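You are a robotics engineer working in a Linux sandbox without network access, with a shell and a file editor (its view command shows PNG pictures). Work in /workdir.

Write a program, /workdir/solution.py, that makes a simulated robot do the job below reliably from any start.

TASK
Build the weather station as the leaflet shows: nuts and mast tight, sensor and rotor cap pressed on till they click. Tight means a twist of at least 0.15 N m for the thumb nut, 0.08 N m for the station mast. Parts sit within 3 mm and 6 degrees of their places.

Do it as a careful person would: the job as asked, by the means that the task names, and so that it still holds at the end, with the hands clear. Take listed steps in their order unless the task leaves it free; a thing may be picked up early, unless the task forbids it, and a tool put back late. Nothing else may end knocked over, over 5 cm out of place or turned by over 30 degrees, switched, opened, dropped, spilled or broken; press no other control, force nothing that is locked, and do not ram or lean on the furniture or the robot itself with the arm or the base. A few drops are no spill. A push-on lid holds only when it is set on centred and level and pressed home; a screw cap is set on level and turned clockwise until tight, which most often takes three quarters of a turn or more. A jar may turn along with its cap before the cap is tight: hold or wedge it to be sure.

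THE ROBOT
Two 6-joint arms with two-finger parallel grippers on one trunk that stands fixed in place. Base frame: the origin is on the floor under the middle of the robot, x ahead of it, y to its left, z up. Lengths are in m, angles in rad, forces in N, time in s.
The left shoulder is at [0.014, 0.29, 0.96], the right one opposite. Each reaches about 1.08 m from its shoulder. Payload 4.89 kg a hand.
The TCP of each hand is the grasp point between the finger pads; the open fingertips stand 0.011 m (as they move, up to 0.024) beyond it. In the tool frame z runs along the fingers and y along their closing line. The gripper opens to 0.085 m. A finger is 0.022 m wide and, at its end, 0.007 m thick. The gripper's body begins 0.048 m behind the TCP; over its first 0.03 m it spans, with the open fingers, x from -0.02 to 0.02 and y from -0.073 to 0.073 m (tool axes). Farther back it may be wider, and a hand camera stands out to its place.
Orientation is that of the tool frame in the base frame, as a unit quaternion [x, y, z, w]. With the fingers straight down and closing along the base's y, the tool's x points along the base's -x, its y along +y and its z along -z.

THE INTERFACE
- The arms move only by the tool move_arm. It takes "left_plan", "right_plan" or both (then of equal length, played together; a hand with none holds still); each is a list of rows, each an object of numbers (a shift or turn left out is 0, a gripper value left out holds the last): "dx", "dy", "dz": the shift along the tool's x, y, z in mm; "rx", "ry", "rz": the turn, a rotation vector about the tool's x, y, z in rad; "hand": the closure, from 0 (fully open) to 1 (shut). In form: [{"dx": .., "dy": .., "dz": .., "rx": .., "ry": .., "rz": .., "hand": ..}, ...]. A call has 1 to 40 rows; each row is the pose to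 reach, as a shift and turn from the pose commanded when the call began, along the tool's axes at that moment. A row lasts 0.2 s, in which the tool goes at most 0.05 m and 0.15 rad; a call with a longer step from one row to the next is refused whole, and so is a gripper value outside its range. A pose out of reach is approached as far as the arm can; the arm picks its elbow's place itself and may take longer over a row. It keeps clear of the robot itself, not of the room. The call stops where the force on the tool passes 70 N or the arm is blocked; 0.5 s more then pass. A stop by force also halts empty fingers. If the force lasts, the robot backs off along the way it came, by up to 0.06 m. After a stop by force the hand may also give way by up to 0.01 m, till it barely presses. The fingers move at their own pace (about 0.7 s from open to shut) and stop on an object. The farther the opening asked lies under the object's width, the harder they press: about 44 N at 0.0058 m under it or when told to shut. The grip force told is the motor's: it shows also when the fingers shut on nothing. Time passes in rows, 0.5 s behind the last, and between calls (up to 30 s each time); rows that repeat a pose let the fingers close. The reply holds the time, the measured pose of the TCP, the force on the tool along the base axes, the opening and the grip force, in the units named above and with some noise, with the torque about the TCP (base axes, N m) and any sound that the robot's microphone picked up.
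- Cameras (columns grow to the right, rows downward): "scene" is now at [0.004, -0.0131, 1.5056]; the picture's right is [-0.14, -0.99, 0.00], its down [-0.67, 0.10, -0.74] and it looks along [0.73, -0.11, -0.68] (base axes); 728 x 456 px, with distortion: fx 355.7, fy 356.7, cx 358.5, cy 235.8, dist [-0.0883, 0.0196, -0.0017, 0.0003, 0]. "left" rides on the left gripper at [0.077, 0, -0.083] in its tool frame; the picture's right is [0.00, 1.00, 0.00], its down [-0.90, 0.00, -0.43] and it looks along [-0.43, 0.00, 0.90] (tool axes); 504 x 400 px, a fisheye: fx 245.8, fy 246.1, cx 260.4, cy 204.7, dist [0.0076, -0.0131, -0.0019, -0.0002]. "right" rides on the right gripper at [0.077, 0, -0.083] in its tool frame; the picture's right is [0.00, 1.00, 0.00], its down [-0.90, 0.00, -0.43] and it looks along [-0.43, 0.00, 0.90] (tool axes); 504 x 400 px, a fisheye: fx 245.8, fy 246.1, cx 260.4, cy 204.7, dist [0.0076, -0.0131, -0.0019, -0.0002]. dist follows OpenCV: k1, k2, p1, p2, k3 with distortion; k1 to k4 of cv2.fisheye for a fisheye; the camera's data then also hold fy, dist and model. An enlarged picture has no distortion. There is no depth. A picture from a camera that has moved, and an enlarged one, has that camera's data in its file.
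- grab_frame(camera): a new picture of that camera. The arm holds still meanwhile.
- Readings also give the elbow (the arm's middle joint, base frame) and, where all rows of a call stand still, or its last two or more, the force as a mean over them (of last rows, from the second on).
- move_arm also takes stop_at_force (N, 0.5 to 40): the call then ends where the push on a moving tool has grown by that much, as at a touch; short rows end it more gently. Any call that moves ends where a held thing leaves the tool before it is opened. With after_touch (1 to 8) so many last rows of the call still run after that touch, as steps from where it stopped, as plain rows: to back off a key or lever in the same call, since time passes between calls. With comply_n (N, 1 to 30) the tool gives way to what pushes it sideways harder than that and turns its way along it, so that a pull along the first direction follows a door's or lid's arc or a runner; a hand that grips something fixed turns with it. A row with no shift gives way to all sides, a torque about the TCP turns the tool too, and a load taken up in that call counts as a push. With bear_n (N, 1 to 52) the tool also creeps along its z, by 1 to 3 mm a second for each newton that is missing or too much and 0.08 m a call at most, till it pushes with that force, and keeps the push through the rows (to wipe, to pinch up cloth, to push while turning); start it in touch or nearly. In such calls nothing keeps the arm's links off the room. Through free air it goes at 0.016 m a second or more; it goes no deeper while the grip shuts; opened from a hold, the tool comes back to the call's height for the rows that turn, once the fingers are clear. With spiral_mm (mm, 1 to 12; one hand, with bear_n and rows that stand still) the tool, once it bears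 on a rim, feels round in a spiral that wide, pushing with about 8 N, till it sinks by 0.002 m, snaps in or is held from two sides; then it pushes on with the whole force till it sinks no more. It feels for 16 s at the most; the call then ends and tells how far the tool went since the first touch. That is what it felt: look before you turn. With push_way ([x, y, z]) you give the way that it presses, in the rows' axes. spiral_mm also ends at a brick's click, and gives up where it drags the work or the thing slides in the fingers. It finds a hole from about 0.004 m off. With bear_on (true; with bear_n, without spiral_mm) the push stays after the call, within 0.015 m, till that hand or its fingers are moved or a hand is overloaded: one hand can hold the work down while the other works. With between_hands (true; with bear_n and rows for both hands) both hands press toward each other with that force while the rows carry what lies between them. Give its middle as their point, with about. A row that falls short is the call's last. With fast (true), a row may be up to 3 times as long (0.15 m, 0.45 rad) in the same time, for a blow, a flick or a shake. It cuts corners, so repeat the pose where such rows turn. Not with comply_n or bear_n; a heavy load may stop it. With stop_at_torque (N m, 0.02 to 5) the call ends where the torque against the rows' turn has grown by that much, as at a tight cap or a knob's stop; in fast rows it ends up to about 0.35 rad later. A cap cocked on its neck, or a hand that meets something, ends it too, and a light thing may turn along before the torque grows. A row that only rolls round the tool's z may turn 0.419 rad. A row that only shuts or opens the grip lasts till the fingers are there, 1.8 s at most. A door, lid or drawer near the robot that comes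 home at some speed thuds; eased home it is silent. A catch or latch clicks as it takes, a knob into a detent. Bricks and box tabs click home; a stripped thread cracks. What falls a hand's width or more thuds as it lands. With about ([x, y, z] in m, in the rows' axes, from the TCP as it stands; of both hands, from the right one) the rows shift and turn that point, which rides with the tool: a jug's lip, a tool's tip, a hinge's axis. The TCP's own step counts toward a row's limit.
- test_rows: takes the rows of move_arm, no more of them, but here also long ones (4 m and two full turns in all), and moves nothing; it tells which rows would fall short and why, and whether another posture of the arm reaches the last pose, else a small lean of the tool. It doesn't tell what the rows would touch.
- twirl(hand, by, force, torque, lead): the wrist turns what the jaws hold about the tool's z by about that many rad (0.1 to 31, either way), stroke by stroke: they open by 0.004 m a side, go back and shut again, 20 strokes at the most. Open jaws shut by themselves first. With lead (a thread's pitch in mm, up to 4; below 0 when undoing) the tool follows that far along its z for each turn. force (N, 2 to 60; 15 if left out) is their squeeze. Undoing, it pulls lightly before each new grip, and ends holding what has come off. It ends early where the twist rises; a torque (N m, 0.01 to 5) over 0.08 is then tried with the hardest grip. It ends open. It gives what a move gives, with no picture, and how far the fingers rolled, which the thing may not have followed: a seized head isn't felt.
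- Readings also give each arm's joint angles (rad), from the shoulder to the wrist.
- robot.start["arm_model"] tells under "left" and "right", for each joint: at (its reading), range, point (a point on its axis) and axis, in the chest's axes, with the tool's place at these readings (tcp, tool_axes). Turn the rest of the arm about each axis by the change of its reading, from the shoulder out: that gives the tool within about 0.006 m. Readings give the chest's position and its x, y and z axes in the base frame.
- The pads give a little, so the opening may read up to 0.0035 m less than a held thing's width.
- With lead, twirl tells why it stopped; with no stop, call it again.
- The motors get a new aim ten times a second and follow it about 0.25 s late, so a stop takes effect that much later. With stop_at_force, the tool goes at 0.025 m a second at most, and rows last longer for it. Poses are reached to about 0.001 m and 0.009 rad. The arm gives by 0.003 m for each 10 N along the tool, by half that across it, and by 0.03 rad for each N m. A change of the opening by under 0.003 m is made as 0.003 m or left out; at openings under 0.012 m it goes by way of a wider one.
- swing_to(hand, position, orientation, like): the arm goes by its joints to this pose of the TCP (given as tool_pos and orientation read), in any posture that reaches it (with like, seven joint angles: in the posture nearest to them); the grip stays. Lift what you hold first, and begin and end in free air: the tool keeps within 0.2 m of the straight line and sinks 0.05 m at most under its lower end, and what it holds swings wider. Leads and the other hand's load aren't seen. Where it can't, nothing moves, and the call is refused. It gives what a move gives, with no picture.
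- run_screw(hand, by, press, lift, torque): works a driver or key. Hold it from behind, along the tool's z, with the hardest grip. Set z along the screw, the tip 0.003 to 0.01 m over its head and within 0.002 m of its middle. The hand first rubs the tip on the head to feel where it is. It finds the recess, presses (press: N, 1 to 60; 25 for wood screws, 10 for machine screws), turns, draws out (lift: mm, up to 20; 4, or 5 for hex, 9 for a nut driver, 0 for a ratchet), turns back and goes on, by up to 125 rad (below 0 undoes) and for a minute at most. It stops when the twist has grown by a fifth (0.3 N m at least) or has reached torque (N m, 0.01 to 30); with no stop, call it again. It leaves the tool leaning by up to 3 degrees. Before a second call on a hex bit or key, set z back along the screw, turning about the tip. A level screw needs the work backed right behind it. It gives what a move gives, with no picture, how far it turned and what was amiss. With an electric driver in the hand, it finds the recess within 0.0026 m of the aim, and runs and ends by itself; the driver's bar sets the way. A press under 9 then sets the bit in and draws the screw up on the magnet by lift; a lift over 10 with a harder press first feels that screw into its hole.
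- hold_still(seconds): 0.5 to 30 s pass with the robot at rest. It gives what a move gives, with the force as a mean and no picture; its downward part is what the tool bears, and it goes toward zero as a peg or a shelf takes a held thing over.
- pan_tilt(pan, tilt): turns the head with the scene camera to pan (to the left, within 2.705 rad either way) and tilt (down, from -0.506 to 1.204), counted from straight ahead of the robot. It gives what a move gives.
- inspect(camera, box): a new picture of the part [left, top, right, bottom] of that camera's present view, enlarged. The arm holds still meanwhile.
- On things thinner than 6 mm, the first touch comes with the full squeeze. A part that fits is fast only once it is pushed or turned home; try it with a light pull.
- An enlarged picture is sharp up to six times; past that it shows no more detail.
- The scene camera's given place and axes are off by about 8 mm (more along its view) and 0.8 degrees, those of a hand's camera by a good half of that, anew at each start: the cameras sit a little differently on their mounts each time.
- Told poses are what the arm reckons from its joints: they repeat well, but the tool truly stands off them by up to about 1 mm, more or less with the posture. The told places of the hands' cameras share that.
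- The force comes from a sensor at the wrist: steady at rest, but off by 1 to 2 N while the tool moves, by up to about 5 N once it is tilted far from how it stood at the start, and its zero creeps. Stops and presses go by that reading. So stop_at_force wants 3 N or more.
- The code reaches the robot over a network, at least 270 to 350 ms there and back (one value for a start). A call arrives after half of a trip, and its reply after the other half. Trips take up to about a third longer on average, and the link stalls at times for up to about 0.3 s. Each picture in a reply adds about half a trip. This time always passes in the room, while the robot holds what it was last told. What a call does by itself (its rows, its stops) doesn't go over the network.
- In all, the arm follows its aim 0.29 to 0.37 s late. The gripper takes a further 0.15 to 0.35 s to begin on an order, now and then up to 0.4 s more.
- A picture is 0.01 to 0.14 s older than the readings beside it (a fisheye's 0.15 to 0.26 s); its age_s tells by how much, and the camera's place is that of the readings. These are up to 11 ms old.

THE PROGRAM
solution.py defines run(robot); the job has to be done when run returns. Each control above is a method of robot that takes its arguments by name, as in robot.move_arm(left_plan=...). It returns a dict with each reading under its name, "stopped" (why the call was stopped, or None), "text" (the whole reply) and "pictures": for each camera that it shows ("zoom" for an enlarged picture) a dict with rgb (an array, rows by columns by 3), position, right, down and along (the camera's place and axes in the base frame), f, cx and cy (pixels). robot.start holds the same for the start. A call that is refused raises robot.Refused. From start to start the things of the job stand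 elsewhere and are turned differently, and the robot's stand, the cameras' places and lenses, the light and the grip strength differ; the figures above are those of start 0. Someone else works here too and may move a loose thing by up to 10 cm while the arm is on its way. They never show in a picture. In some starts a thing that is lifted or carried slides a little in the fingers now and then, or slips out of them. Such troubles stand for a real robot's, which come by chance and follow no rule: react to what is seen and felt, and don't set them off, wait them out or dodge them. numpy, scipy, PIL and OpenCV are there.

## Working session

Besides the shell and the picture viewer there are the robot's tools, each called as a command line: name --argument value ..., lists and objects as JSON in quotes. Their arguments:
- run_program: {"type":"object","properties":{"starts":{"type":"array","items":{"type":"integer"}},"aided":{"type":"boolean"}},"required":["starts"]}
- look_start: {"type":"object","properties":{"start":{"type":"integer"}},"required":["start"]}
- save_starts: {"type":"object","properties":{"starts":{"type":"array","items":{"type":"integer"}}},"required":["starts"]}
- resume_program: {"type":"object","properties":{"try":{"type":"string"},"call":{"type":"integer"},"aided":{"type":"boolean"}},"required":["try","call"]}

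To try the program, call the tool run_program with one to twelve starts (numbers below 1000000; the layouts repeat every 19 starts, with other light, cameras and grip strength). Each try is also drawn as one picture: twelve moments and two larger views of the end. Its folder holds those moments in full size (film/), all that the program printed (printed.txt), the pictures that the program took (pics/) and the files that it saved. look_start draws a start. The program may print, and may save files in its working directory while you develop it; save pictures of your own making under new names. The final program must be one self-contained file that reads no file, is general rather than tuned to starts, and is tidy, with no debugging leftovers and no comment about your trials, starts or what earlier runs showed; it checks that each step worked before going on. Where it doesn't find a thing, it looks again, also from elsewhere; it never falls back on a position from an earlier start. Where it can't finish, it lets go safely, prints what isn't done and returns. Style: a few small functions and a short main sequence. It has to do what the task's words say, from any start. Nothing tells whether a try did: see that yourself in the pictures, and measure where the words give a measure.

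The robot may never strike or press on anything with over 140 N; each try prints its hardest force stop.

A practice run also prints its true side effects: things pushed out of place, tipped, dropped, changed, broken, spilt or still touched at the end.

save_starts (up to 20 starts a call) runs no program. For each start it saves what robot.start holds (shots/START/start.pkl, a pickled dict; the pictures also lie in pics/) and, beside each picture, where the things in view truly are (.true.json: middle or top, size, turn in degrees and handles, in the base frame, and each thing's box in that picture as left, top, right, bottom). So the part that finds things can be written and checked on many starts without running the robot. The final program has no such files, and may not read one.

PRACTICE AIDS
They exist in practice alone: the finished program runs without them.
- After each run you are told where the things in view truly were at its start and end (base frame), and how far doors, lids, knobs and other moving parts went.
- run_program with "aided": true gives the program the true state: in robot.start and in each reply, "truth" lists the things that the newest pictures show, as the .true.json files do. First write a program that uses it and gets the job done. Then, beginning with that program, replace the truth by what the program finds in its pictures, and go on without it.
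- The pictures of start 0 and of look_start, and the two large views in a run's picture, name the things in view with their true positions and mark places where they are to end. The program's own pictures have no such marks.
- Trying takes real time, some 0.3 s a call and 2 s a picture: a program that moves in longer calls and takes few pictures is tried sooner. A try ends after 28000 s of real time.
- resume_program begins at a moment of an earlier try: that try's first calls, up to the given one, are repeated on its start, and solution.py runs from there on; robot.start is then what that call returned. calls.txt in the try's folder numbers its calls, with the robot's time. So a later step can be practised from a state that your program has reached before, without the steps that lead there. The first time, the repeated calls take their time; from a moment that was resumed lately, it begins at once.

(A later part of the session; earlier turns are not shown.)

```bash
cd /workdir; cat src/a_*.py src/b_*.py
```

```text
"""Builds the weather station with two arms, guided by the hand cameras and by touch.

Lengths are in mm, angles in rad; a pose is a 4x4 matrix. Every thing is a model of convex
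solids, which serves to find it in pictures and to keep the hands clear of it.
"""
import collections
import contextlib
import functools
import itertools

import cv2
import numpy as np
from numpy import pi
from numpy.linalg import inv, norm
from scipy.spatial import ConvexHull
from scipy.spatial.transform import Rotation

# ---------------------------------------------------------------- geometry

AHEAD, LEFT, UP = np.eye(3)
TABLE = 740.


def unit(v):
    return v / (norm(v, axis=-1, keepdims=True) + 1e-12)


def pose(shift=(0, 0, 0), turn=(0, 0, 0)):
    """A pose, or an array of poses, from shifts and rotation vectors."""
    shift, turn = np.broadcast_arrays(np.asarray(shift, float), np.asarray(turn, float))
    T = np.zeros(shift.shape[:-1] + (4, 4))
    R = Rotation.from_rotvec(turn.reshape(-1, 3).copy()).as_matrix()
    T[..., :3, :3], T[..., :3, 3], T[..., 3, 3] = R.reshape(shift.shape + (3,)), shift, 1
    return T


def spin(angle):
    return pose(turn=np.multiply.outer(angle, UP))


def lifted(T, height):
    return pose(np.multiply.outer(height, UP)) @ T


def turn_of(T):
    return Rotation.from_matrix(T[..., :3, :3].copy()).as_rotvec()


def lean_of(T):
    """How far a tool is from pointing straight down."""
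    return np.arccos(-T[..., 2, 2].clip(-1, 1))


def carried(T, points):
    return points @ np.swapaxes(T[..., :3, :3], -1, -2) + T[..., None, :3, 3]


def point(T, p):
    return T[..., :3, :3] @ np.asarray(p, float) + T[..., :3, 3]


def down(place=(0, 0, 0), yaw=0., tilt=0.):
    """The tool pointing down; a tilt about the closing line leans it to its camera's side."""
    return pose(place) @ spin(yaw) @ pose(turn=np.multiply.outer(pi - tilt, LEFT))


def between(A, B, shares):
    """Poses at these shares of the straight way from A to B."""
    D = inv(A) @ B
    return A @ pose(np.outer(shares, D[:3, 3]), np.outer(shares, turn_of(D)))


# ---------------------------------------------------------------- the things' models

def ring(r, z, x=0., y=0., n=24):
    a = (np.arange(n) + .5) * 2 * pi / n
    return np.c_[x + r * np.cos(a), y + r * np.sin(a), np.full(n, z)]


def lathe(*profile, **place):
    return np.vstack([ring(r, z, **place) for r, z in profile])


def rod(r, bottom, top, x=0., y=0.):
    return lathe((r, bottom), (r, top), x=x, y=y, n=12)


def dome(r, height, z):
    return [(r * np.cos(a), z + height * np.sin(a)) for a in np.linspace(0, 1.4, 6)]


def box(xs, ys, zs):
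    return np.array(list(itertools.product(xs, ys, zs)), float)


def slab(length, width, r, z):
    corners = ring(r, z, n=16)
    return corners + np.sign(corners) * [length / 2 - r, width / 2 - r, 0]


def bore(r, bottom, top, **place):
    """Both rims of a hole that goes through."""
    return [ring(r, top, n=16, **place), ring(r, bottom, n=16, **place)[::-1]]


COMPASS = unit(np.delete(box(*[(-1, 0, 1)] * 3), 13, 0))


class Shape:
    """Convex solids, each with its colour, and lines on their faces such as the rims of holes."""

    def __init__(self, solids, lines=(), step=1.5):
        self.colours, self.solids = zip(*solids)
        self.lines = lines
        self.corners = np.vstack(self.solids)
        self.middle = (self.corners.min(0) + self.corners.max(0)) / 2
        self.radius = norm(self.corners - self.middle, axis=1).max()
        self.planes, edges = [], []
        for V in self.solids:
            hull = ConvexHull(V)
            N = hull.equations[:, :3]
            bevels = np.c_[COMPASS, -(V @ COMPASS.T).max(0)]
            self.planes.append(np.unique(np.vstack([hull.equations, bevels]).round(4), axis=0))
            edges += [(V[face[j - 1]], V[face[j - 2]], N[f], N[g])
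                      for f, face in enumerate(hull.simplices)
                      for j, g in enumerate(hull.neighbors[f]) if g > f and N[f] @ N[g] < .9999]
        for L in lines:
            normal = unit(np.cross(L[1] - L[0], L[2] - L[1]))
            edges += [(a, b, normal, 0 * normal) for a, b in zip(L, np.roll(L, 1, 0))]
        A, B, N1, N2 = map(np.array, zip(*edges))
        length = norm(B - A, axis=1)
        count = np.ceil(length / step).astype(int)
        i = np.repeat(np.arange(len(count)), count)
        share = np.concatenate([(np.arange(n) + .5) / n for n in count])
        self.points = A[i] + (B - A)[i] * share[:, None]
        self.spans, self.faces = ((B - A) / count[:, None])[i], (N1[i], N2[i])
        self.sharp = (N1 * N2).sum(1)[i] < .8

    def entry(self, eye, points):
        """At what share of the way from the eye to each point a solid is met; inf for none."""
        first = np.full(len(points), np.inf)
        for Q in self.planes:
            start = Q[:, :3] @ eye + Q[:, 3] + .05
            rate = (points - eye) @ Q[:, :3].T + 1e-9
            enter = np.where(rate < 0, -start / rate, 0).max(1)
            leave = np.where(rate > 0, -start / rate, np.inf).min(1)
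            first = np.where(enter < leave, np.minimum(first, enter), first)
        return first

    def distance(self, points):
        return np.hstack([np.min([(part @ Q[:, :3].T + Q[:, 3]).max(1) for Q in self.planes], 0)
                          for part in np.array_split(points, len(points) // 2000 + 1)])

    def outline(self, eye):
        """Which of the edge points show from the eye."""
        one, two = (((eye - self.points) * N).sum(1) > 0 for N in self.faces)
        i = np.flatnonzero((one != two) | (one & self.sharp))
        return i[self.entry(eye, self.points[i]) > 1]


def tube(side, top, r, height, hole):
    profile = (r - .7, 0), (r, .7), (r, height - .7), (r - .7, height)
    return Shape([(side, lathe(*profile[:3])), (top, lathe(*profile[2:]))], bore(hole, 0, height))


def plate(colour, solids=(), lines=()):
    shell = np.vstack([slab(120.3, 54.4, 9, 0), slab(120.3, 54.4, 9, 8.3), slab(109, 43.1, 3, 14)])
    holes = [ring(3.2, 14, x, n=16) for x in (-ROD_X, ROD_X)]
    return Shape([(colour, shell), *solids], [*holes, *lines], 2.5)


def board(length, width, peg_top, pegs, blocks=(), lines=()):
    solids = [box((-length / 2, length / 2), (-width / 2, width / 2), (0, 8)), *blocks,
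              *[rod(2.4, 8, peg_top, x, y) for x, y in pegs]]
    return Shape([('wood', V) for V in solids], lines, 3)


def cup_shape():
    """The origin is on the peg under the block; x runs to the bowl, which opens toward y."""
    def bowl(P):
        return P[:, [1, 2, 0]] * [1, -1, 1] + [43, 1.7, 4]
    solids = [box((-2.8, 2.8), (-2.8, 2.8), (-13, 0)), box((-4, 11), (-5.5, 5.5), (0, 8)),
              box((11, 27.7), (-1.6, 1.6), (0, 8)), bowl(lathe(*dome(16, 16, 0)))]
    return Shape([('yellow', V) for V in solids], [bowl(ring(14.2, 0))])


def vane_shape():
    def level(P):
        return P[:, [2, 0, 1]] + [0, 0, 9]
    fin = np.array([(x, y, z) for y in (-1.1, 1.1) for x, z in
                    ((-32.6, 7), (-32.6, 11), (-61, 28), (-77.5, 28), (-77.5, 1.7), (-61, 1.7))])
    return Shape([('orange', fin), ('orange', level(rod(3.2, -36, 30))),
                  ('orange', lathe((9.9, 0), (9.9, 17.5))),
                  ('steel', level(lathe((5.4, 30), (1, 49.5), n=12)))], bore(3, 0, 17.5))


ROD_X = 38
SOCKETS = spin(np.arange(3) * 2 * pi / 3) @ pose((13.45, 0, 16))
SHAPES = dict(
    foot=Shape([('green', box((-80.3, 80.3), (-60.3, 60.3), (0, 12))), ('green', lathe((20, 12), (20, 46))),
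                ('white', box((-54, 54), (-21.1, 21.1), (46.5, 49.3))), ('steel', rod(2.8, 50, 58.3)),
                *[('steel', rod(2.8, 50, 125, x)) for x in (-ROD_X, ROD_X)]], step=3),
    sensor=Shape([('red', lathe((7.1, 0), (8, .9), (8, 10.8), (6.6, 12))),
                  ('red', lathe((6.6, 12), (8, 12.8), (8, 21), (6.5, 22.6))),
                  ('brass', lathe((6.5, 22.6), (6.5, 32.8), (5.1, 34)))], [ring(3.2, 0)[::-1]]),
    spacer=tube('dim', 'grey', 7.5, 16, 3.35),
    louvre=plate('white', lines=[ring(11.7, 14)]),
    roof=plate('blue', solids=[('steel', rod(3.1, 14, 26))]),
    nut=Shape([('yellow', lathe((7.2, 0), (7.2, 4.6))),
               ('yellow', lathe((12.2, 4.6), (12.6, 5), (12.6, 13.4), (12.2, 13.8)))],
              bore(3.2, 0, 13.8)),
    mast=Shape([('steel', lathe((10, 0), (10, 50.5))), ('sky', lathe((10, 50.5), (9, 51.5))),
                ('steel', rod(2.8, 51.5, 120)), ('sky', rod(2.5, 120, 121))], step=2),
    vane=vane_shape(),
    collar=tube('yellow', 'yellow', 9, 18, 3.25),
    hub=Shape([('grey', lathe((24.9, 0), (24.9, 16), n=48))],
              [*bore(3.2, 0, 16), *carried(SOCKETS, ring(4.3, 0, n=4))]),
    cup=cup_shape(),
    cap=Shape([('grey', lathe((12.8, 0), *dome(12.8, 7.4, 9)))], [ring(3.2, 0)[::-1]]),
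    peg_board=board(160, 136, 16, itertools.product((-54, 0, 54), (-48, 0, 48))),
    rotor_board=board(170, 260, 22, [(60, 35), (3, -108), (-11, -45), (-59, -106)],
                      [box((-26.5, 8), (-2, 124.5), (8, 23.5))],
                      [ring(4.3, 23.5, -3, y, n=4) for y in (10, 60, 110)]),
    leaflet=Shape([('white', np.array([(x, y, z) for y in (-210, 210)
                                       for x, z in ((-85, 0), (85, 0), (69, 300))]))], step=8),
    finger=Shape([('grey', np.vstack([box((-11.5, 11.5), (-.3, 8), (.5,)),
                                      box((-11.5, 11.5), (-.3, 14), (-12, -40))])),
                  ('grey', np.vstack([box((-20, 20), (1, 20), (-34,)),
                                      box((-20, 20), (-4, 45), (-65, -100))]))], step=20),
    palm=Shape([('grey', box((-20, 20), (-45, 45), (-48, -100)))], step=50),
    wrist=Shape([('grey', rod(39, -200, -85)), ('grey', box((-58, 105), (-22, 22), (-80, -120))),
                 ('grey', rod(60, -300, -195))], step=50),
)

# The ways in which a thing can lie, and how many turns about its axis leave it the same.
UPRIGHT, FLIPPED, LYING = np.eye(4), pose(turn=(pi, 0, 0)), pose(turn=(0, pi / 2, 0))
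ROLLED = pose(turn=(pi / 2, 0, 0))
RESTS = dict(
    sensor=[UPRIGHT, LYING, FLIPPED], spacer=[UPRIGHT, LYING], louvre=[UPRIGHT, FLIPPED],
    roof=[UPRIGHT, FLIPPED], nut=[UPRIGHT, LYING, FLIPPED], mast=[UPRIGHT, LYING],
    vane=[UPRIGHT, ROLLED, inv(ROLLED)], collar=[UPRIGHT, LYING], hub=[UPRIGHT, LYING, FLIPPED],
    cup=[pose(turn=(0, -.17, 0)) @ ROLLED, pose(turn=(0, .08, 0)) @ inv(ROLLED)],
    cap=[UPRIGHT, LYING, FLIPPED], foot=[UPRIGHT], peg_board=[UPRIGHT], rotor_board=[UPRIGHT],
    leaflet=[UPRIGHT])
# A fallen thing may also end up like this, but nothing is set down so.
PERCHES = dict(cup=[UPRIGHT, pose(turn=(0, -.26, 0)) @ FLIPPED],
               vane=[pose(turn=(0, .15, 0)) @ FLIPPED])
ROUND = 24
TURNS = dict(sensor=ROUND, spacer=ROUND, nut=ROUND, mast=ROUND, collar=ROUND, cap=ROUND, hub=3,
             louvre=2, roof=2, foot=2, peg_board=2, leaflet=1, rotor_board=1, vane=1, cup=1)
BOARDS, PLATES = ('rotor_board', 'peg_board'), ('louvre', 'roof')
FIXTURES = 'leaflet', *BOARDS
```

```bash
cd /workdir; cat src/c_*.py src/d_*.py
```

```text
# ---------------------------------------------------------------- seeing

# Logarithms of red/green, blue/green and green, each against the table top's colour.
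COLOURS = dict(
    table=[(.03, .04, -.1), (-.01, .1, -.26)], wood=[(-.03, -.15, .48), (-.05, -.21, -.03)],
    grass=[(-.27, -.5, -.23)], green=[(-.42, .08, .03), (-.31, .02, -.35)], blue=[(-.47, .38, .34)],
    white=[(-.21, .17, .81), (-.14, .06, .87)], red=[(.58, .01, -.29)],
    grey=[(-.22, .24, -.15), (-.2, .23, -.64), (-.14, .18, -1.22)],
    yellow=[(.03, -.55, .24), (.15, -1, -.4)], orange=[(.38, -.32, .19), (.6, -.78, -.41)])
MOUNT_SPREAD = np.array([3, 3, 8, .008, .008, .008])


class Thing:
    """A thing at a pose. Its credit tells how sure it is that the thing is there."""

    def __init__(self, kind, T):
        self.kind, self.shape, self.T, self.credit = kind, SHAPES[kind], T, np.inf

    @property
    def middle(self):
        return point(self.T, self.shape.middle)

    @property
    def corners(self):
        return carried(self.T, self.shape.corners)

    def distance(self, points):
        return self.shape.distance(carried(inv(self.T), points))

    def entry(self, eye, points):
        back = inv(self.T)
        return self.shape.entry(point(back, eye), carried(back, points))


class Camera:
    """What is learnt of a hand's camera: how it truly sits, and how it renders the table."""

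    def __init__(self):
        self.error, self.table = np.eye(4), None


class View:
    """A picture. Near things are those that the hands had before the camera when it was taken."""

    def __init__(self, picture, camera, near=()):
        self.camera, self.near, self.told = camera, list(near), np.eye(4)
        self.told[:3] = np.array([picture[k] for k in ('right', 'down', 'along', 'position')]).T
        self.told[:3, 3] *= 1000
        self.f, self.centre = picture['f'], np.array([picture['cx'], picture['cy']])
        self.rgb = cv2.GaussianBlur(picture['rgb'].astype(np.float32), (0, 0), 1)
        self.size, self.soft = np.array(self.rgb.shape[1::-1]), np.sqrt(self.rgb + 8)
        if camera.table is None:
            camera.table = np.median(self.rgb[100:-100, 100:-100], (0, 1))

    @property
    def C(self):
        return self.told @ self.camera.error

    @property
    def eye(self):
        return self.C[:3, 3]

    def project(self, points):
        C = self.C
        local = (points - C[:3, 3]) @ C[:3, :3]
        return self.centre + self.f * local[..., :2] / np.maximum(local[..., 2:], 5)

    def ray(self, pixel):
        return unit(self.C[:3, :3] @ np.r_[(pixel - self.centre) / self.f, 1])

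    def scale(self, place):
        """Pixels to the mm there."""
        return self.f / norm(place - self.eye)

    def holds(self, pixels, border=4):
        return ((pixels >= border) & (pixels < self.size - border)).all(-1)

    def colours(self):
        """For each colour a picture: 1 where it surely is, -1 where it surely is not."""
        log = np.log((self.rgb + 4) / (self.camera.table + 4)).transpose(2, 0, 1)
        a, b, light = log[0] - log[1], log[2] - log[1], log[1]
        far = np.sqrt([np.min([(a - A) ** 2 + (b - B) ** 2 + .06 * (light - L) ** 2
                               for A, B, L in samples], 0) for samples in COLOURS.values()])
        best, second = np.partition(far, 1, axis=0)[:2]
        lead = np.clip((np.where(far == best, second, best) - far) / .07, -1, 1)
        found = dict(zip(COLOURS, lead))
        found['sky'] = np.max([found[c] for c in ('white', 'grey', 'blue')], 0)
        found['steel'], found['dim'] = np.maximum(found['white'], -.1), np.maximum(found['grey'], -.3)
        found['red'] = np.maximum(found['red'], found['orange'].clip(-1, 0))
        found['brass'] = np.maximum(found['yellow'], found['wood']).clip(-.1, .1)
        return found

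    def share_of(self, colour, points):
        """For each row of points: how surely, on average, the colour shows there."""
        pixels = np.float32(self.project(points))
        return cv2.remap(self.colours()[colour], pixels, None, cv2.INTER_NEAREST).mean(1)

    def edge_field(self):
        """The picture's edges as vectors, each turned by twice its normal's angle."""
        slope = cv2.Sobel(self.soft, -1, 1, 0) + 1j * cv2.Sobel(self.soft, -1, 0, 1)
        square = (slope ** 2).sum(2) / 16
        return np.dstack([square.real, square.imag]) / (abs(square) + .1)[..., None]

    def paint(self, things, corner=(0, 0), size=None):
        """A picture of the things: their solids' numbers, counted from 1."""
        labels = np.zeros((self.size if size is None else size)[::-1], np.uint8)
        solids = [carried(thing.T, V) for thing in things for V in thing.shape.solids]
        for k in np.argsort([V[:, 2].max() for V in solids]):
            hull = cv2.convexHull(np.int32((self.project(solids[k]) - corner) * 8))
            cv2.fillConvexPoly(labels, hull, int(k) + 1, shift=3)
        return labels

    def edges(self, thing, others):
        """The thing's edge points that show, with the piece of edge that each stands for."""
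        eye = self.eye
        i = thing.shape.outline(point(inv(thing.T), eye))
        i = i[self.holds(self.project(carried(thing.T, thing.shape.points[i])))]
        way = unit(thing.middle - eye)
        for other in [o for o in self.near + others if o is not thing]:
            if norm(np.cross(other.middle - eye, way)) < other.shape.radius + thing.shape.radius:
                i = i[other.entry(eye, carried(thing.T, thing.shape.points[i])) > .995]
        return thing.shape.points[i], thing.shape.spans[i]


def traced(view, T, points, spans):
    """Edge points in the picture: their pixels, the edge's direction there and its length."""
    pixels = view.project(carried(T, points))
    along = view.project(carried(T, points + spans)) - pixels
    return pixels, unit(along), norm(along, axis=-1)


def nearest_edges(view, pixels, along, reach):
    """Across each model edge: how far off the picture's edge lies, and how clear it is."""
    across = along[:, ::-1] * [1, -1]
    steps = np.arange(-reach - 2, reach + 3.)
    profile = 0
    for side in (-1.2, 0, 1.2):
        at = np.float32((pixels + side * along)[:, None] + across[:, None] * steps[:, None])
        profile += cv2.remap(view.soft, at, None, cv2.INTER_LINEAR, borderMode=cv2.BORDER_REPLICATE)
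    slope = norm(profile[:, 2:] - profile[:, :-2], axis=2) / 3
    before, mid, after = slope[:, :-2], slope[:, 1:-1], slope[:, 2:]
    merit = np.sqrt(np.minimum(mid, 1)) * np.exp(-(steps[2:-2] / reach) ** 2)
    merit *= (mid >= before) & (mid >= after) & (mid > .12)
    best = np.arange(len(mid)), merit.argmax(1)
    a, b, c = before[best], mid[best], after[best]
    offset = steps[2:-2][best[1]] + np.clip(.5 * (a - c) / (a - 2 * b + c - 1e-9), -.5, .5)
    return offset, np.clip(b / .5, 0, 1) * (merit[best] > 0)


def edge_terms(view, thing, guide, edges, reach):
    """For least squares: each edge point's miss, its weight, its place, and how a shift moves it.

    The picture's edges are sought near those of the guide.
    """
    pixels, along, length = traced(view, guide.T, *edges)
    miss, clear = nearest_edges(view, pixels, along, reach)
    weight = clear * length / (1 + (miss * 3 / reach) ** 2) * 60 / (length.sum() + 100)
    C, X, across = view.C, carried(thing.T, edges[0]), along[:, ::-1] * [1, -1]
    miss += ((pixels - view.project(X)) * across).sum(1)
    pull = np.c_[across * view.f, -(across * (pixels - view.centre)).sum(1)] @ C[:3, :3].T
    return miss, weight, X, pull / ((X - C[:3, 3]) @ C[:3, 2])[:, None]


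def twist_rows(frame, X, pull):
    return np.c_[pull @ frame[:3, :3], np.cross(X - frame[:3, 3], pull) @ frame[:3, :3]]


def twisted(frame, twist):
    return frame @ pose(twist[..., :3], twist[..., 3:]) @ inv(frame)


def agreement(thing, views, others):
    """The share of the thing's edges that the pictures bear out, and those edges' length."""
    found, total = 0, 1e-6
    for view in views:
        pixels, along, length = traced(view, thing.T, *view.edges(thing, others))
        if len(pixels):
            miss, clear = nearest_edges(view, pixels, along, 3)
            scale = view.scale(thing.middle)
            found += length @ (clear * np.exp(-(miss / (1 + .15 * scale)) ** 2)) / scale
            total += length.sum() / scale
    return found / total, total / len(views)


def fit(thing, views, others, spread, frame=None, reaches=(5, 4, 3, 3), start=np.zeros(6),
        guides=None, camera=None):
    """Moves the thing onto the pictures' edges by a twist in the frame, and gives that twist.

    The spread tells how large a twist is to be expected. With a camera, its place on the hand is
    corrected too.
    """
    frame = pose(thing.middle) if frame is None else frame
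    spread = np.r_[spread, MOUNT_SPREAD * (1 if camera else 1e-6)]
    T, twist = thing.T, np.r_[start, np.zeros(6)]
    thing.T = twisted(frame, twist[:6]) @ T
    for k, reach in enumerate(reaches):
        leads = guides if guides and k == 0 else [thing] * len(views)
        if k in (0, 1, 4):
            shown = [view.edges(lead, others) for view, lead in zip(views, leads)]
        H, g = np.diag(spread ** -2), -twist / spread ** 2
        for view, lead, edges in zip(views, leads, shown):
            if len(edges[0]):
                miss, weight, X, pull = edge_terms(view, thing, lead, edges, reach)
                J = np.c_[twist_rows(frame, X, pull), -twist_rows(view.C, X, pull)]
                H, g = H + J.T @ (weight[:, None] * J), g + J.T @ (weight * miss)
        step = np.linalg.solve(H, g)
        twist = twist + step
        thing.T = twisted(frame, twist[:6]) @ T
        if camera:
            camera.error = camera.error @ pose(step[6:9], step[9:])
    return twist[:6]


def sweep(thing, views, others, spread, frame):
    """The twist, of many tried, that lays the thing's edges best on the pictures'."""
    chance, best = np.random.default_rng(0), np.zeros((1, 6))
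    shown = [view.edges(thing, others) for view in views]
    shown = [[part[::len(part) // 120 + 1] for part in edges] for edges in shown]
    for width in (1, .5, .25, .12):
        twists = chance.choice(best, 300) + width * spread * chance.normal(size=(300, 6))
        T, score = twisted(frame, twists) @ thing.T, -.003 * norm(twists / spread, axis=1) ** 2
        for view, edges in zip(views, shown):
            if len(edges[0]):
                blur = 1 + .4 * width * spread[:3].max() * view.scale(thing.middle)
                pixels, along, length = traced(view, T, *edges)
                field = cv2.remap(cv2.GaussianBlur(view.edge_field, (0, 0), blur),
                                  np.float32(pixels), None, cv2.INTER_LINEAR) @ (1, 1j)
                match = -(field * (along @ (1, -1j)) ** 2).real * blur ** .5
                score += (match * length).sum(1) / length.sum(1) / len(views)
        best = twists[np.argsort(-score)[:12]]
    return best[0]


def settle(thing, views, others, *spreads, frame=None):
    """Fits the thing from where it is thought to be and from the best of a sweep.

    A later, wider spread wins only where it fits clearly better. Gives the share of the thing's
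    edges that the pictures bear out.
    """
    frame = pose(thing.middle) if frame is None else frame
    before, results = thing.T, []
    for rank, spread in enumerate(map(np.array, spreads)):
        thing.T = before
        for start in (np.zeros(6), sweep(thing, views, others, spread, frame)):
            thing.T = before
            twist = fit(thing, views, others, spread, frame, start=start)
            share = agreement(thing, views, others)[0]
            results.append((share - .06 * rank - .003 * norm(twist / spread) ** 2, share, thing.T))
    _, share, thing.T = max(results, key=lambda result: result[0])
    return share


# ---------------------------------------------------------------- finding things

# For each colour: the kinds that show it, with the least patch, in square mm, that each gives.
SIGNS = dict(
    green=dict(foot=6000), blue=dict(roof=2500), white=dict(louvre=2500), orange=dict(vane=150),
    red=dict(sensor=90), yellow=dict(cup=550, nut=200, collar=100),
    grey=dict(hub=600, cap=220, spacer=70, mast=40), sky=dict(mast=40))
SIGN = {kind: colour for colour, kinds in SIGNS.items() for kind in kinds}
KIT = dict(foot=1, sensor=1, spacer=6, louvre=2, roof=1, nut=2, mast=1, vane=1, collar=1, hub=1,
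           cup=3, cap=1)


def resting(kind, rest, yaw, place):
    """A thing that lies in that way, with its middle over the place on which it stands."""
    thing = Thing(kind, spin(yaw) @ rest)
    thing.T = pose(place - np.r_[thing.middle[:2], thing.corners[:, 2].min()]) @ thing.T
    return thing


def yaws(kind, rest):
    """The turns on the table that give the thing another outline."""
    if abs(rest[2, 2]) < .9:
        return np.arange(0, 2 * pi, pi / 12)
    return [0.] if TURNS[kind] > 2 else np.arange(0, 2 * pi / TURNS[kind], pi / 18)


def alike(kind, T):
    """The poses that cannot be told from this one."""
    return T @ spin(np.arange(TURNS[kind]) * 2 * pi / TURNS[kind])


def wobble(kind):
    """How much the lean of a thing on a flat top may differ from that of its model."""
    return .04 if kind in ('cup', 'vane') else .001


def supports(things, kinds):
    """Those of the things that one of these kinds may lie on."""
    return [t for t in things if t.kind in (*FIXTURES, 'foot', *PLATES) and t.kind not in kinds]


def ground(view, pixel, things):
    """Where the sight through a pixel meets the table or one of the things."""
    ray = view.ray(pixel)
    end = view.eye + ray * (TABLE - view.eye[2]) / min(ray[2], -.05)
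    share = min([1] + [thing.entry(view.eye, end[None])[0] for thing in things])
    return view.eye + share * (end - view.eye)


def slide_to(thing, view, pixel):
    ray, middle = view.ray(pixel), thing.middle
    thing.T = pose(view.eye + ray * (middle[2] - view.eye[2]) / ray[2] - middle) @ thing.T


def colour_match(thing, view, colours, reach):
    """Slides the thing to where it covers the most of its colours. Gives that area, and its own."""
    pixels = view.project(thing.corners)
    low = np.int32(np.clip(pixels.min(0) - 1, -reach, view.size))
    size = np.int32(np.clip(pixels.max(0) + 2, 0, view.size + reach)) - low
    if size.min() < 2:
        return 0, 1
    labels, score = view.paint([thing], low, size), 0
    crop = np.float32([[1, 0, reach - low[0]], [0, 1, reach - low[1]]])
    for colour in set(thing.shape.colours):
        mask = np.float32([0] + [c == colour for c in thing.shape.colours])[labels]
        patch = cv2.warpAffine(colours[colour], crop, (size + 2 * reach).tolist(), flags=0)
        score += cv2.matchTemplate(patch, mask, cv2.TM_CCORR)
    shift = np.array(cv2.minMaxLoc(score)[3]) - reach
    slide_to(thing, view, view.project(thing.middle) + shift)
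    area = view.scale(thing.middle) ** 2
    return score.max() / area, max(np.count_nonzero(labels), 1) / area


def explain(view, colours, things):
    """Takes what the things account for out of the colour pictures, and gives those."""
    owners = np.repeat(range(len(things)), [len(thing.shape.solids) for thing in things])
    owners = np.r_[-1, owners][view.paint(things)]
    for k in set(np.unique(owners)) - {-1}:
        thing, shown = things[k], np.uint8(owners == k)
        holes = np.zeros_like(shown)
        for line in thing.shape.lines:
            cv2.fillConvexPoly(holes, np.int32(view.project(carried(thing.T, line))), 1)
        margin = np.ones([2 * int(2 * view.scale(thing.middle) + 1.5) + 1] * 2)
        covered, holes = (cv2.dilate(mask, margin) > 0 for mask in (shown, holes & shown))
        own = {*thing.shape.colours, 'steel', 'sky'} if thing.kind in KIT else (
            {'wood'} if thing.kind in BOARDS else set(colours))
        for colour, picture in colours.items():
            mask = covered if colour.replace('dim', 'grey') in own else holes
            picture[mask] = np.minimum(picture[mask], 0) * (thing.kind in FIXTURES)
    return colours


def unexplained(view, things):
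    return explain(view, view.colours(), things + view.near)


def blobs(view, picture):
    """The patches of a colour, largest first: middle pixel, size, pixel count, wholly in view."""
    _, _, stats, middles = cv2.connectedComponentsWithStats(np.uint8(picture > .15))
    return [(middles[k], stats[k, 2:4].max(), stats[k, 4],
             view.holds(np.array([stats[k, :2], stats[k, :2] + stats[k, 2:4]]), 1).all())
            for k in 1 + np.argsort(-stats[1:, 4]) if stats[k, 4] > 25]


def guesses(kinds, view, colours, pixel, base, reach, many=False):
    """The likeliest distinct ways for such things to lie at a pixel, by their colours."""
    tried, ranked, (least, apart) = [], [], (.5, .5) if many else (.7, 1.5)
    for kind, rests in kinds.items():
        for thing in [resting(kind, rest, yaw, base) for rest in rests for yaw in yaws(kind, rest)]:
            slide_to(thing, view, pixel)
            tried.append((*colour_match(thing, view, colours, reach), thing))
    tried.sort(key=lambda guess: -guess[0])
    for score, own, thing in tried:
        turns = (turn_of(inv(other.T) @ thing.T) for *_, other in ranked if other.kind == thing.kind)
        if score > least * tried[0][0] > 0 and all(norm(turn) > apart for turn in turns):
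            ranked.append((score, own, thing))
    return ranked


def overlap(one, other):
    """Whether a new find stands where a part is known to be."""
    if other.kind in BOARDS or (
            norm(one.middle - other.middle) > one.shape.radius + other.shape.radius):
        return False
    cores = carried(one.T, np.array([V.mean(0) for V in one.shape.solids]))
    return other.distance(np.vstack([one.corners, cores])).min() < -4 or (
        other.distance(cores).min() < 1)


def identify(kinds, views, colours, pixel, reach, others, raised=False):
    """What lies at a pixel of the first view, if anything. With two views it is told closely."""
    view, close, under, finds = views[0], len(views) > 1, supports(others, kinds), []

    def merit(thing, score, own):
        share, length = agreement(thing, views, others)
        thing.credit = share + .5 * score / own
        gap = clearance(thing.corners[None], 0, under)[0]
        doubt = np.interp(gap, (-8, -1.5, 1.5, 12), (1.1, .5, .5, .6)) if close else .2
        return (share - doubt) * length + 4 * np.sqrt(score) + 7 * (thing.T[2, 2] > .9)
    ways = guesses(kinds, view, colours, pixel, ground(view, pixel, under), reach, close)
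    for score, own, thing in ways[:None if close else 6]:
        colour_match(thing, view, colours, 8)
        lean = wobble(thing.kind)
        if raised or thing.kind == 'mast':
            settle(thing, views, others, (4, 4, 6, *[.08 if raised else .005] * 3))
        fit(thing, views, others, (3, 3, .5, lean, lean, .2), reaches=(6, 4, 3, 3))
        finds.append([merit(thing, score, own), thing, score, own])
    finds[2:] = sorted(finds[2:], key=lambda find: -find[0])[:3]
    for find in finds if close else ():
        thing, lean = find[1], wobble(find[1].kind)
        settle(thing, views, others, (2, 2, 3, lean, lean, .03), (3, 3, 4, .12, .12, .08))
        if thing.kind == 'hub':
            find_sockets(thing, views, others)
        find[0] = merit(*find[1:])
    for _, thing, *_ in sorted(finds, key=lambda find: -find[0]):
        if thing.credit > .6 and not any(o.credit > thing.credit and overlap(thing, o) for o in others):
            return thing


def guide(thing, view, colours, others, reach=25.):
    """The thing as this one picture alone would place it."""
    copy = Thing(thing.kind, thing.T)
    colour_match(copy, view, colours, int(reach * view.scale(copy.middle)))
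    fit(copy, [view], others, (5, 5, 8, .02, .02, .05), reaches=(8, 6, 4, 3))
    return copy


class Scene:
    """The table top and the things on it; the station is the foot and what has been put on it."""

    def __init__(self):
        self.plan = View(dict(rgb=np.zeros((260, 560, 3)), right=(0, -1, 0), down=(-1, 0, 0), f=1e4,
                              along=(0, 0, -1), position=(.9, -.15, 30.74), cx=280, cy=130), Camera())
        self.fixtures, self.station, self.loose = [], [], []
        self.depths, self.site, self.last_seen, self.gone = None, None, {}, []
        self.upset, self.lost = {'sensor', 'spacer', 'collar', 'cup'}, set()

    def things(self, but=None):
        return [t for t in self.fixtures + self.station + self.loose if t is not but]

    def admit(self, thing, group):
        self.loose[:] = [other for other in self.loose if not overlap(thing, other)]
        group.append(thing)

    def lose(self, thing):
        """Notes that a part has got away: it may lie in any way, and even on the station."""
        self.upset.add(thing.kind)
        self.lost.add(thing.kind)
        self.last_seen[thing.kind] = thing.middle
        self.gone.append(thing.middle)

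    def on_station(self, place):
        return bool(self.station) and all(abs(point(inv(self.station[0].T), place)[:2]) < (83, 63))

    def floor(self):
        """The height above which a hand meets nothing that may have been overlooked."""
        return TABLE + (30 if any(thing.kind == 'mast' for thing in self.things()) else 125)

    def chart(self, views):
        """Finds the table top, the leaflet and the boards in pictures of all of it."""
        colours = self.flattened(views)
        top = cv2.morphologyEx(np.uint8(colours['grass'] < 0), cv2.MORPH_OPEN, np.ones((25, 25)))
        top = cv2.morphologyEx(top, cv2.MORPH_CLOSE, np.ones((15, 15)))
        self.depths = 3 * cv2.distanceTransform(np.pad(top[1:-1, 1:-1], 1), cv2.DIST_L2, 3)
        self.fixtures, self.loose = [], []
        for kind in FIXTURES:
            self.fixtures.append(self.fixture(kind, colours, views))
            colours['wood'][self.plan.paint(self.fixtures[-1:]) > 0] = -1

    def flattened(self, views):
        """Colour pictures of the table as from far above, 3 mm to the pixel."""
        rows, columns = np.indices((260, 560))
        places = np.dstack([1290 - 3. * rows, 690 - 3. * columns, np.full(rows.shape, TABLE + 4)])
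        colours = {c: np.full(rows.shape, unseen, np.float32)
                   for c, unseen in dict(wood=-.5, white=0, grass=1).items()}
        nearest = np.inf
        for view in views:
            pixels, seen = np.float32(view.project(places)), view.colours()
            seen.update(wood=seen['wood'] + .5, white=seen['white'].clip(0) - seen['table'].clip(0))
            distance = np.where(view.holds(pixels), norm(places - view.eye, axis=2), np.inf)
            better, nearest = distance < nearest, np.minimum(distance, nearest)
            for c in colours:
                colours[c][better] = cv2.remap(seen[c], pixels, None, cv2.INTER_LINEAR)[better]
        return colours

    def fixture(self, kind, colours, views):
        """The leaflet, which faces the robot, or one of the boards that the parts came on."""
        rough = guesses({kind: [UPRIGHT]}, self.plan, colours, self.plan.centre, TABLE * UP, 230)[0][2].T
        options = [Thing(kind, T) for T in rough @ spin(np.array([0, pi]))
                   if kind != 'leaflet' or T[0, 0] >= 0]
        if kind == 'leaflet':
            options = [Thing(kind, options[0].T @ spin(yaw)) for yaw in (-.3, -.15, 0, .15, .3)]
        for thing in options:
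            fit(thing, views, self.fixtures, (9, 9, .1, 1e-4, 1e-4, .1), reaches=(16, 12, 8, 6, 4, 3))
        return max(options, key=lambda thing: agreement(thing, views, self.fixtures)[0])

    def inland(self, places):
        """How far places lie inside the table's edge."""
        pixels = np.int32(self.plan.project(places).clip(0, self.plan.size - 1))
        return self.depths[pixels[..., 1], pixels[..., 0]]

    def sought(self, colour):
        """The kinds that a patch of that colour may be, with the ways in which they may lie."""
        known = [thing.kind for thing in self.station]
        known += [thing.kind for thing in self.loose if thing.kind in ('foot', 'mast')]
        return {kind: RESTS[kind] + PERCHES.get(kind, []) if kind in self.upset else [UPRIGHT]
                for kind in SIGNS[colour] if known.count(kind) < KIT[kind]}

    def forget(self, view, things):
        """Drops those of the things that should show in the picture and don't."""
        colours = view.colours()
        for thing in [t for t in things if view.holds(view.project(t.corners)).all()]:
            copy, others = Thing(thing.kind, thing.T), self.things(but=thing)
            if len(view.edges(copy, others)[0]) > .6 * len(view.edges(copy, [])[0]) > 0:
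                score, own = colour_match(copy, view, colours, int(4 * view.scale(copy.middle)))
                if score < .15 * own and agreement(thing, [view], others)[0] < .3:
                    self.loose.remove(thing)
                    self.gone.append(thing.middle)

    def discover(self, view, signs=SIGNS):
        """Adds the things that show in the picture and are not yet known."""
        colours = unexplained(view, self.things())
        for colour in signs:
            tried = []
            while self.sought(colour) and (
                    new := [b for b in blobs(view, colours[colour]) if b[1:3] not in tried]):
                pixel, size, count, whole = new[0]
                tried.append((size, count))
                base = ground(view, pixel, supports(self.things(), ()))
                scale = view.scale(base)
                kinds = {kind: rests for kind, rests in self.sought(colour).items()
                         if count > SIGNS[colour][kind] * scale ** 2
                         and size < 7 * SHAPES[kind].radius * scale
                         and (kind in self.lost or not self.on_station(base))}
                if whole and self.inland(base) > 0 and (thing := identify(
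                        kinds, [view], colours, pixel, int(size * .4) + 6, self.things())):
                    if view.holds(view.project(thing.middle), 20):
                        self.admit(thing, self.loose)
                    explain(view, colours, [thing])

    def locate(self, thing, views):
        """Tells from two close views, the first from above, what the thing is and how it lies."""
        self.loose.remove(thing)
        others, kinds, finds = self.things(), self.sought(SIGN[thing.kind]), []
        for raised, order in itertools.product((False, True), (views, views[::-1])):
            pixel, reach = order[0].project(thing.middle), int(10 * order[0].scale(thing.middle))
            colours = unexplained(order[0], others)
            if find := identify(kinds, order, colours, pixel, reach, others, raised):
                find.credit = .5 + agreement(find, views, others)[0]
                finds.append(find)
                if find.credit > 1:
                    break
        if not finds:
            return None if self.on_station(thing.middle) else self.discover(views[0])
        thing = max(finds, key=lambda find: find.credit)
        thing.T = lifted(thing.T, max(TABLE - thing.corners[:, 2].min(), 0))
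        if TURNS[thing.kind] == ROUND:
            thing.T = thing.T @ spin(np.arctan2(thing.T[2, 1], thing.T[2, 0]))
        self.admit(thing, self.loose)
        return thing

    def move_station(self, host, before):
        """What was put on after the host goes along with it."""
        for rider in self.station[self.station.index(host) + 1:]:
            rider.T = host.T @ inv(before) @ rider.T

    def sight(self, host, view):
        """Finds anew where a part of the station is. Gives how well the picture bears that out."""
        before = host.T
        share = settle(host, [view], self.station, (1.2, 1.2, .7, .001, .001, .01))
        host.T = lifted(host.T, before[2, 3] - host.T[2, 3])
        self.move_station(host, before)
        return share

    def follow_rotor(self, hub, view):
        """Finds how the hub has turned on its spindle: roughly by its cups, then by its sockets."""
        before, cups = hub.T, sum(thing.kind == 'cup' for thing in self.station)
        if cups:
            block = box(np.arange(-4, 12), np.arange(-5, 6), [8])
            blocks = carried(SOCKETS[:cups], block).reshape(-1, 3)
            turns = before @ spin(np.arange(-pi, pi, .02))
            hub.T = turns[view.share_of('yellow', carried(turns, blocks)).argmax()]
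            self.move_station(hub, before)
        before = hub.T
        find_sockets(hub, [view], self.station, .15 if cups else 1)
        self.move_station(hub, before)

    def refind_station(self, view):
        """Follows the station if it has been shifted."""
        foot = self.station[0]
        if agreement(foot, [view], self.station)[0] < .35:
            before, reach = foot.T, int(110 * view.scale(foot.middle))
            if found := identify({'foot': [UPRIGHT]}, [view], view.colours(),
                                 view.project(foot.middle), reach, self.fixtures):
                foot.T = max(alike('foot', found.T), key=lambda T: T[:3, 0] @ before[:3, 0])
                self.move_station(foot, before)


def find_sockets(hub, views, others, reach=1.):
    """Turns the hub about its axis to where its sockets show."""
    results = []
    for T in hub.T @ spin(np.arange(-reach, reach + .01, .1)):
        hub.T = T
        fit(hub, views, others, (.5, .5, .3, .001, .001, .1), T, reaches=(6, 4, 3))
        results.append((agreement(hub, views, others)[0], hub.T))
    hub.T = max(results, key=lambda result: result[0])[1]
```

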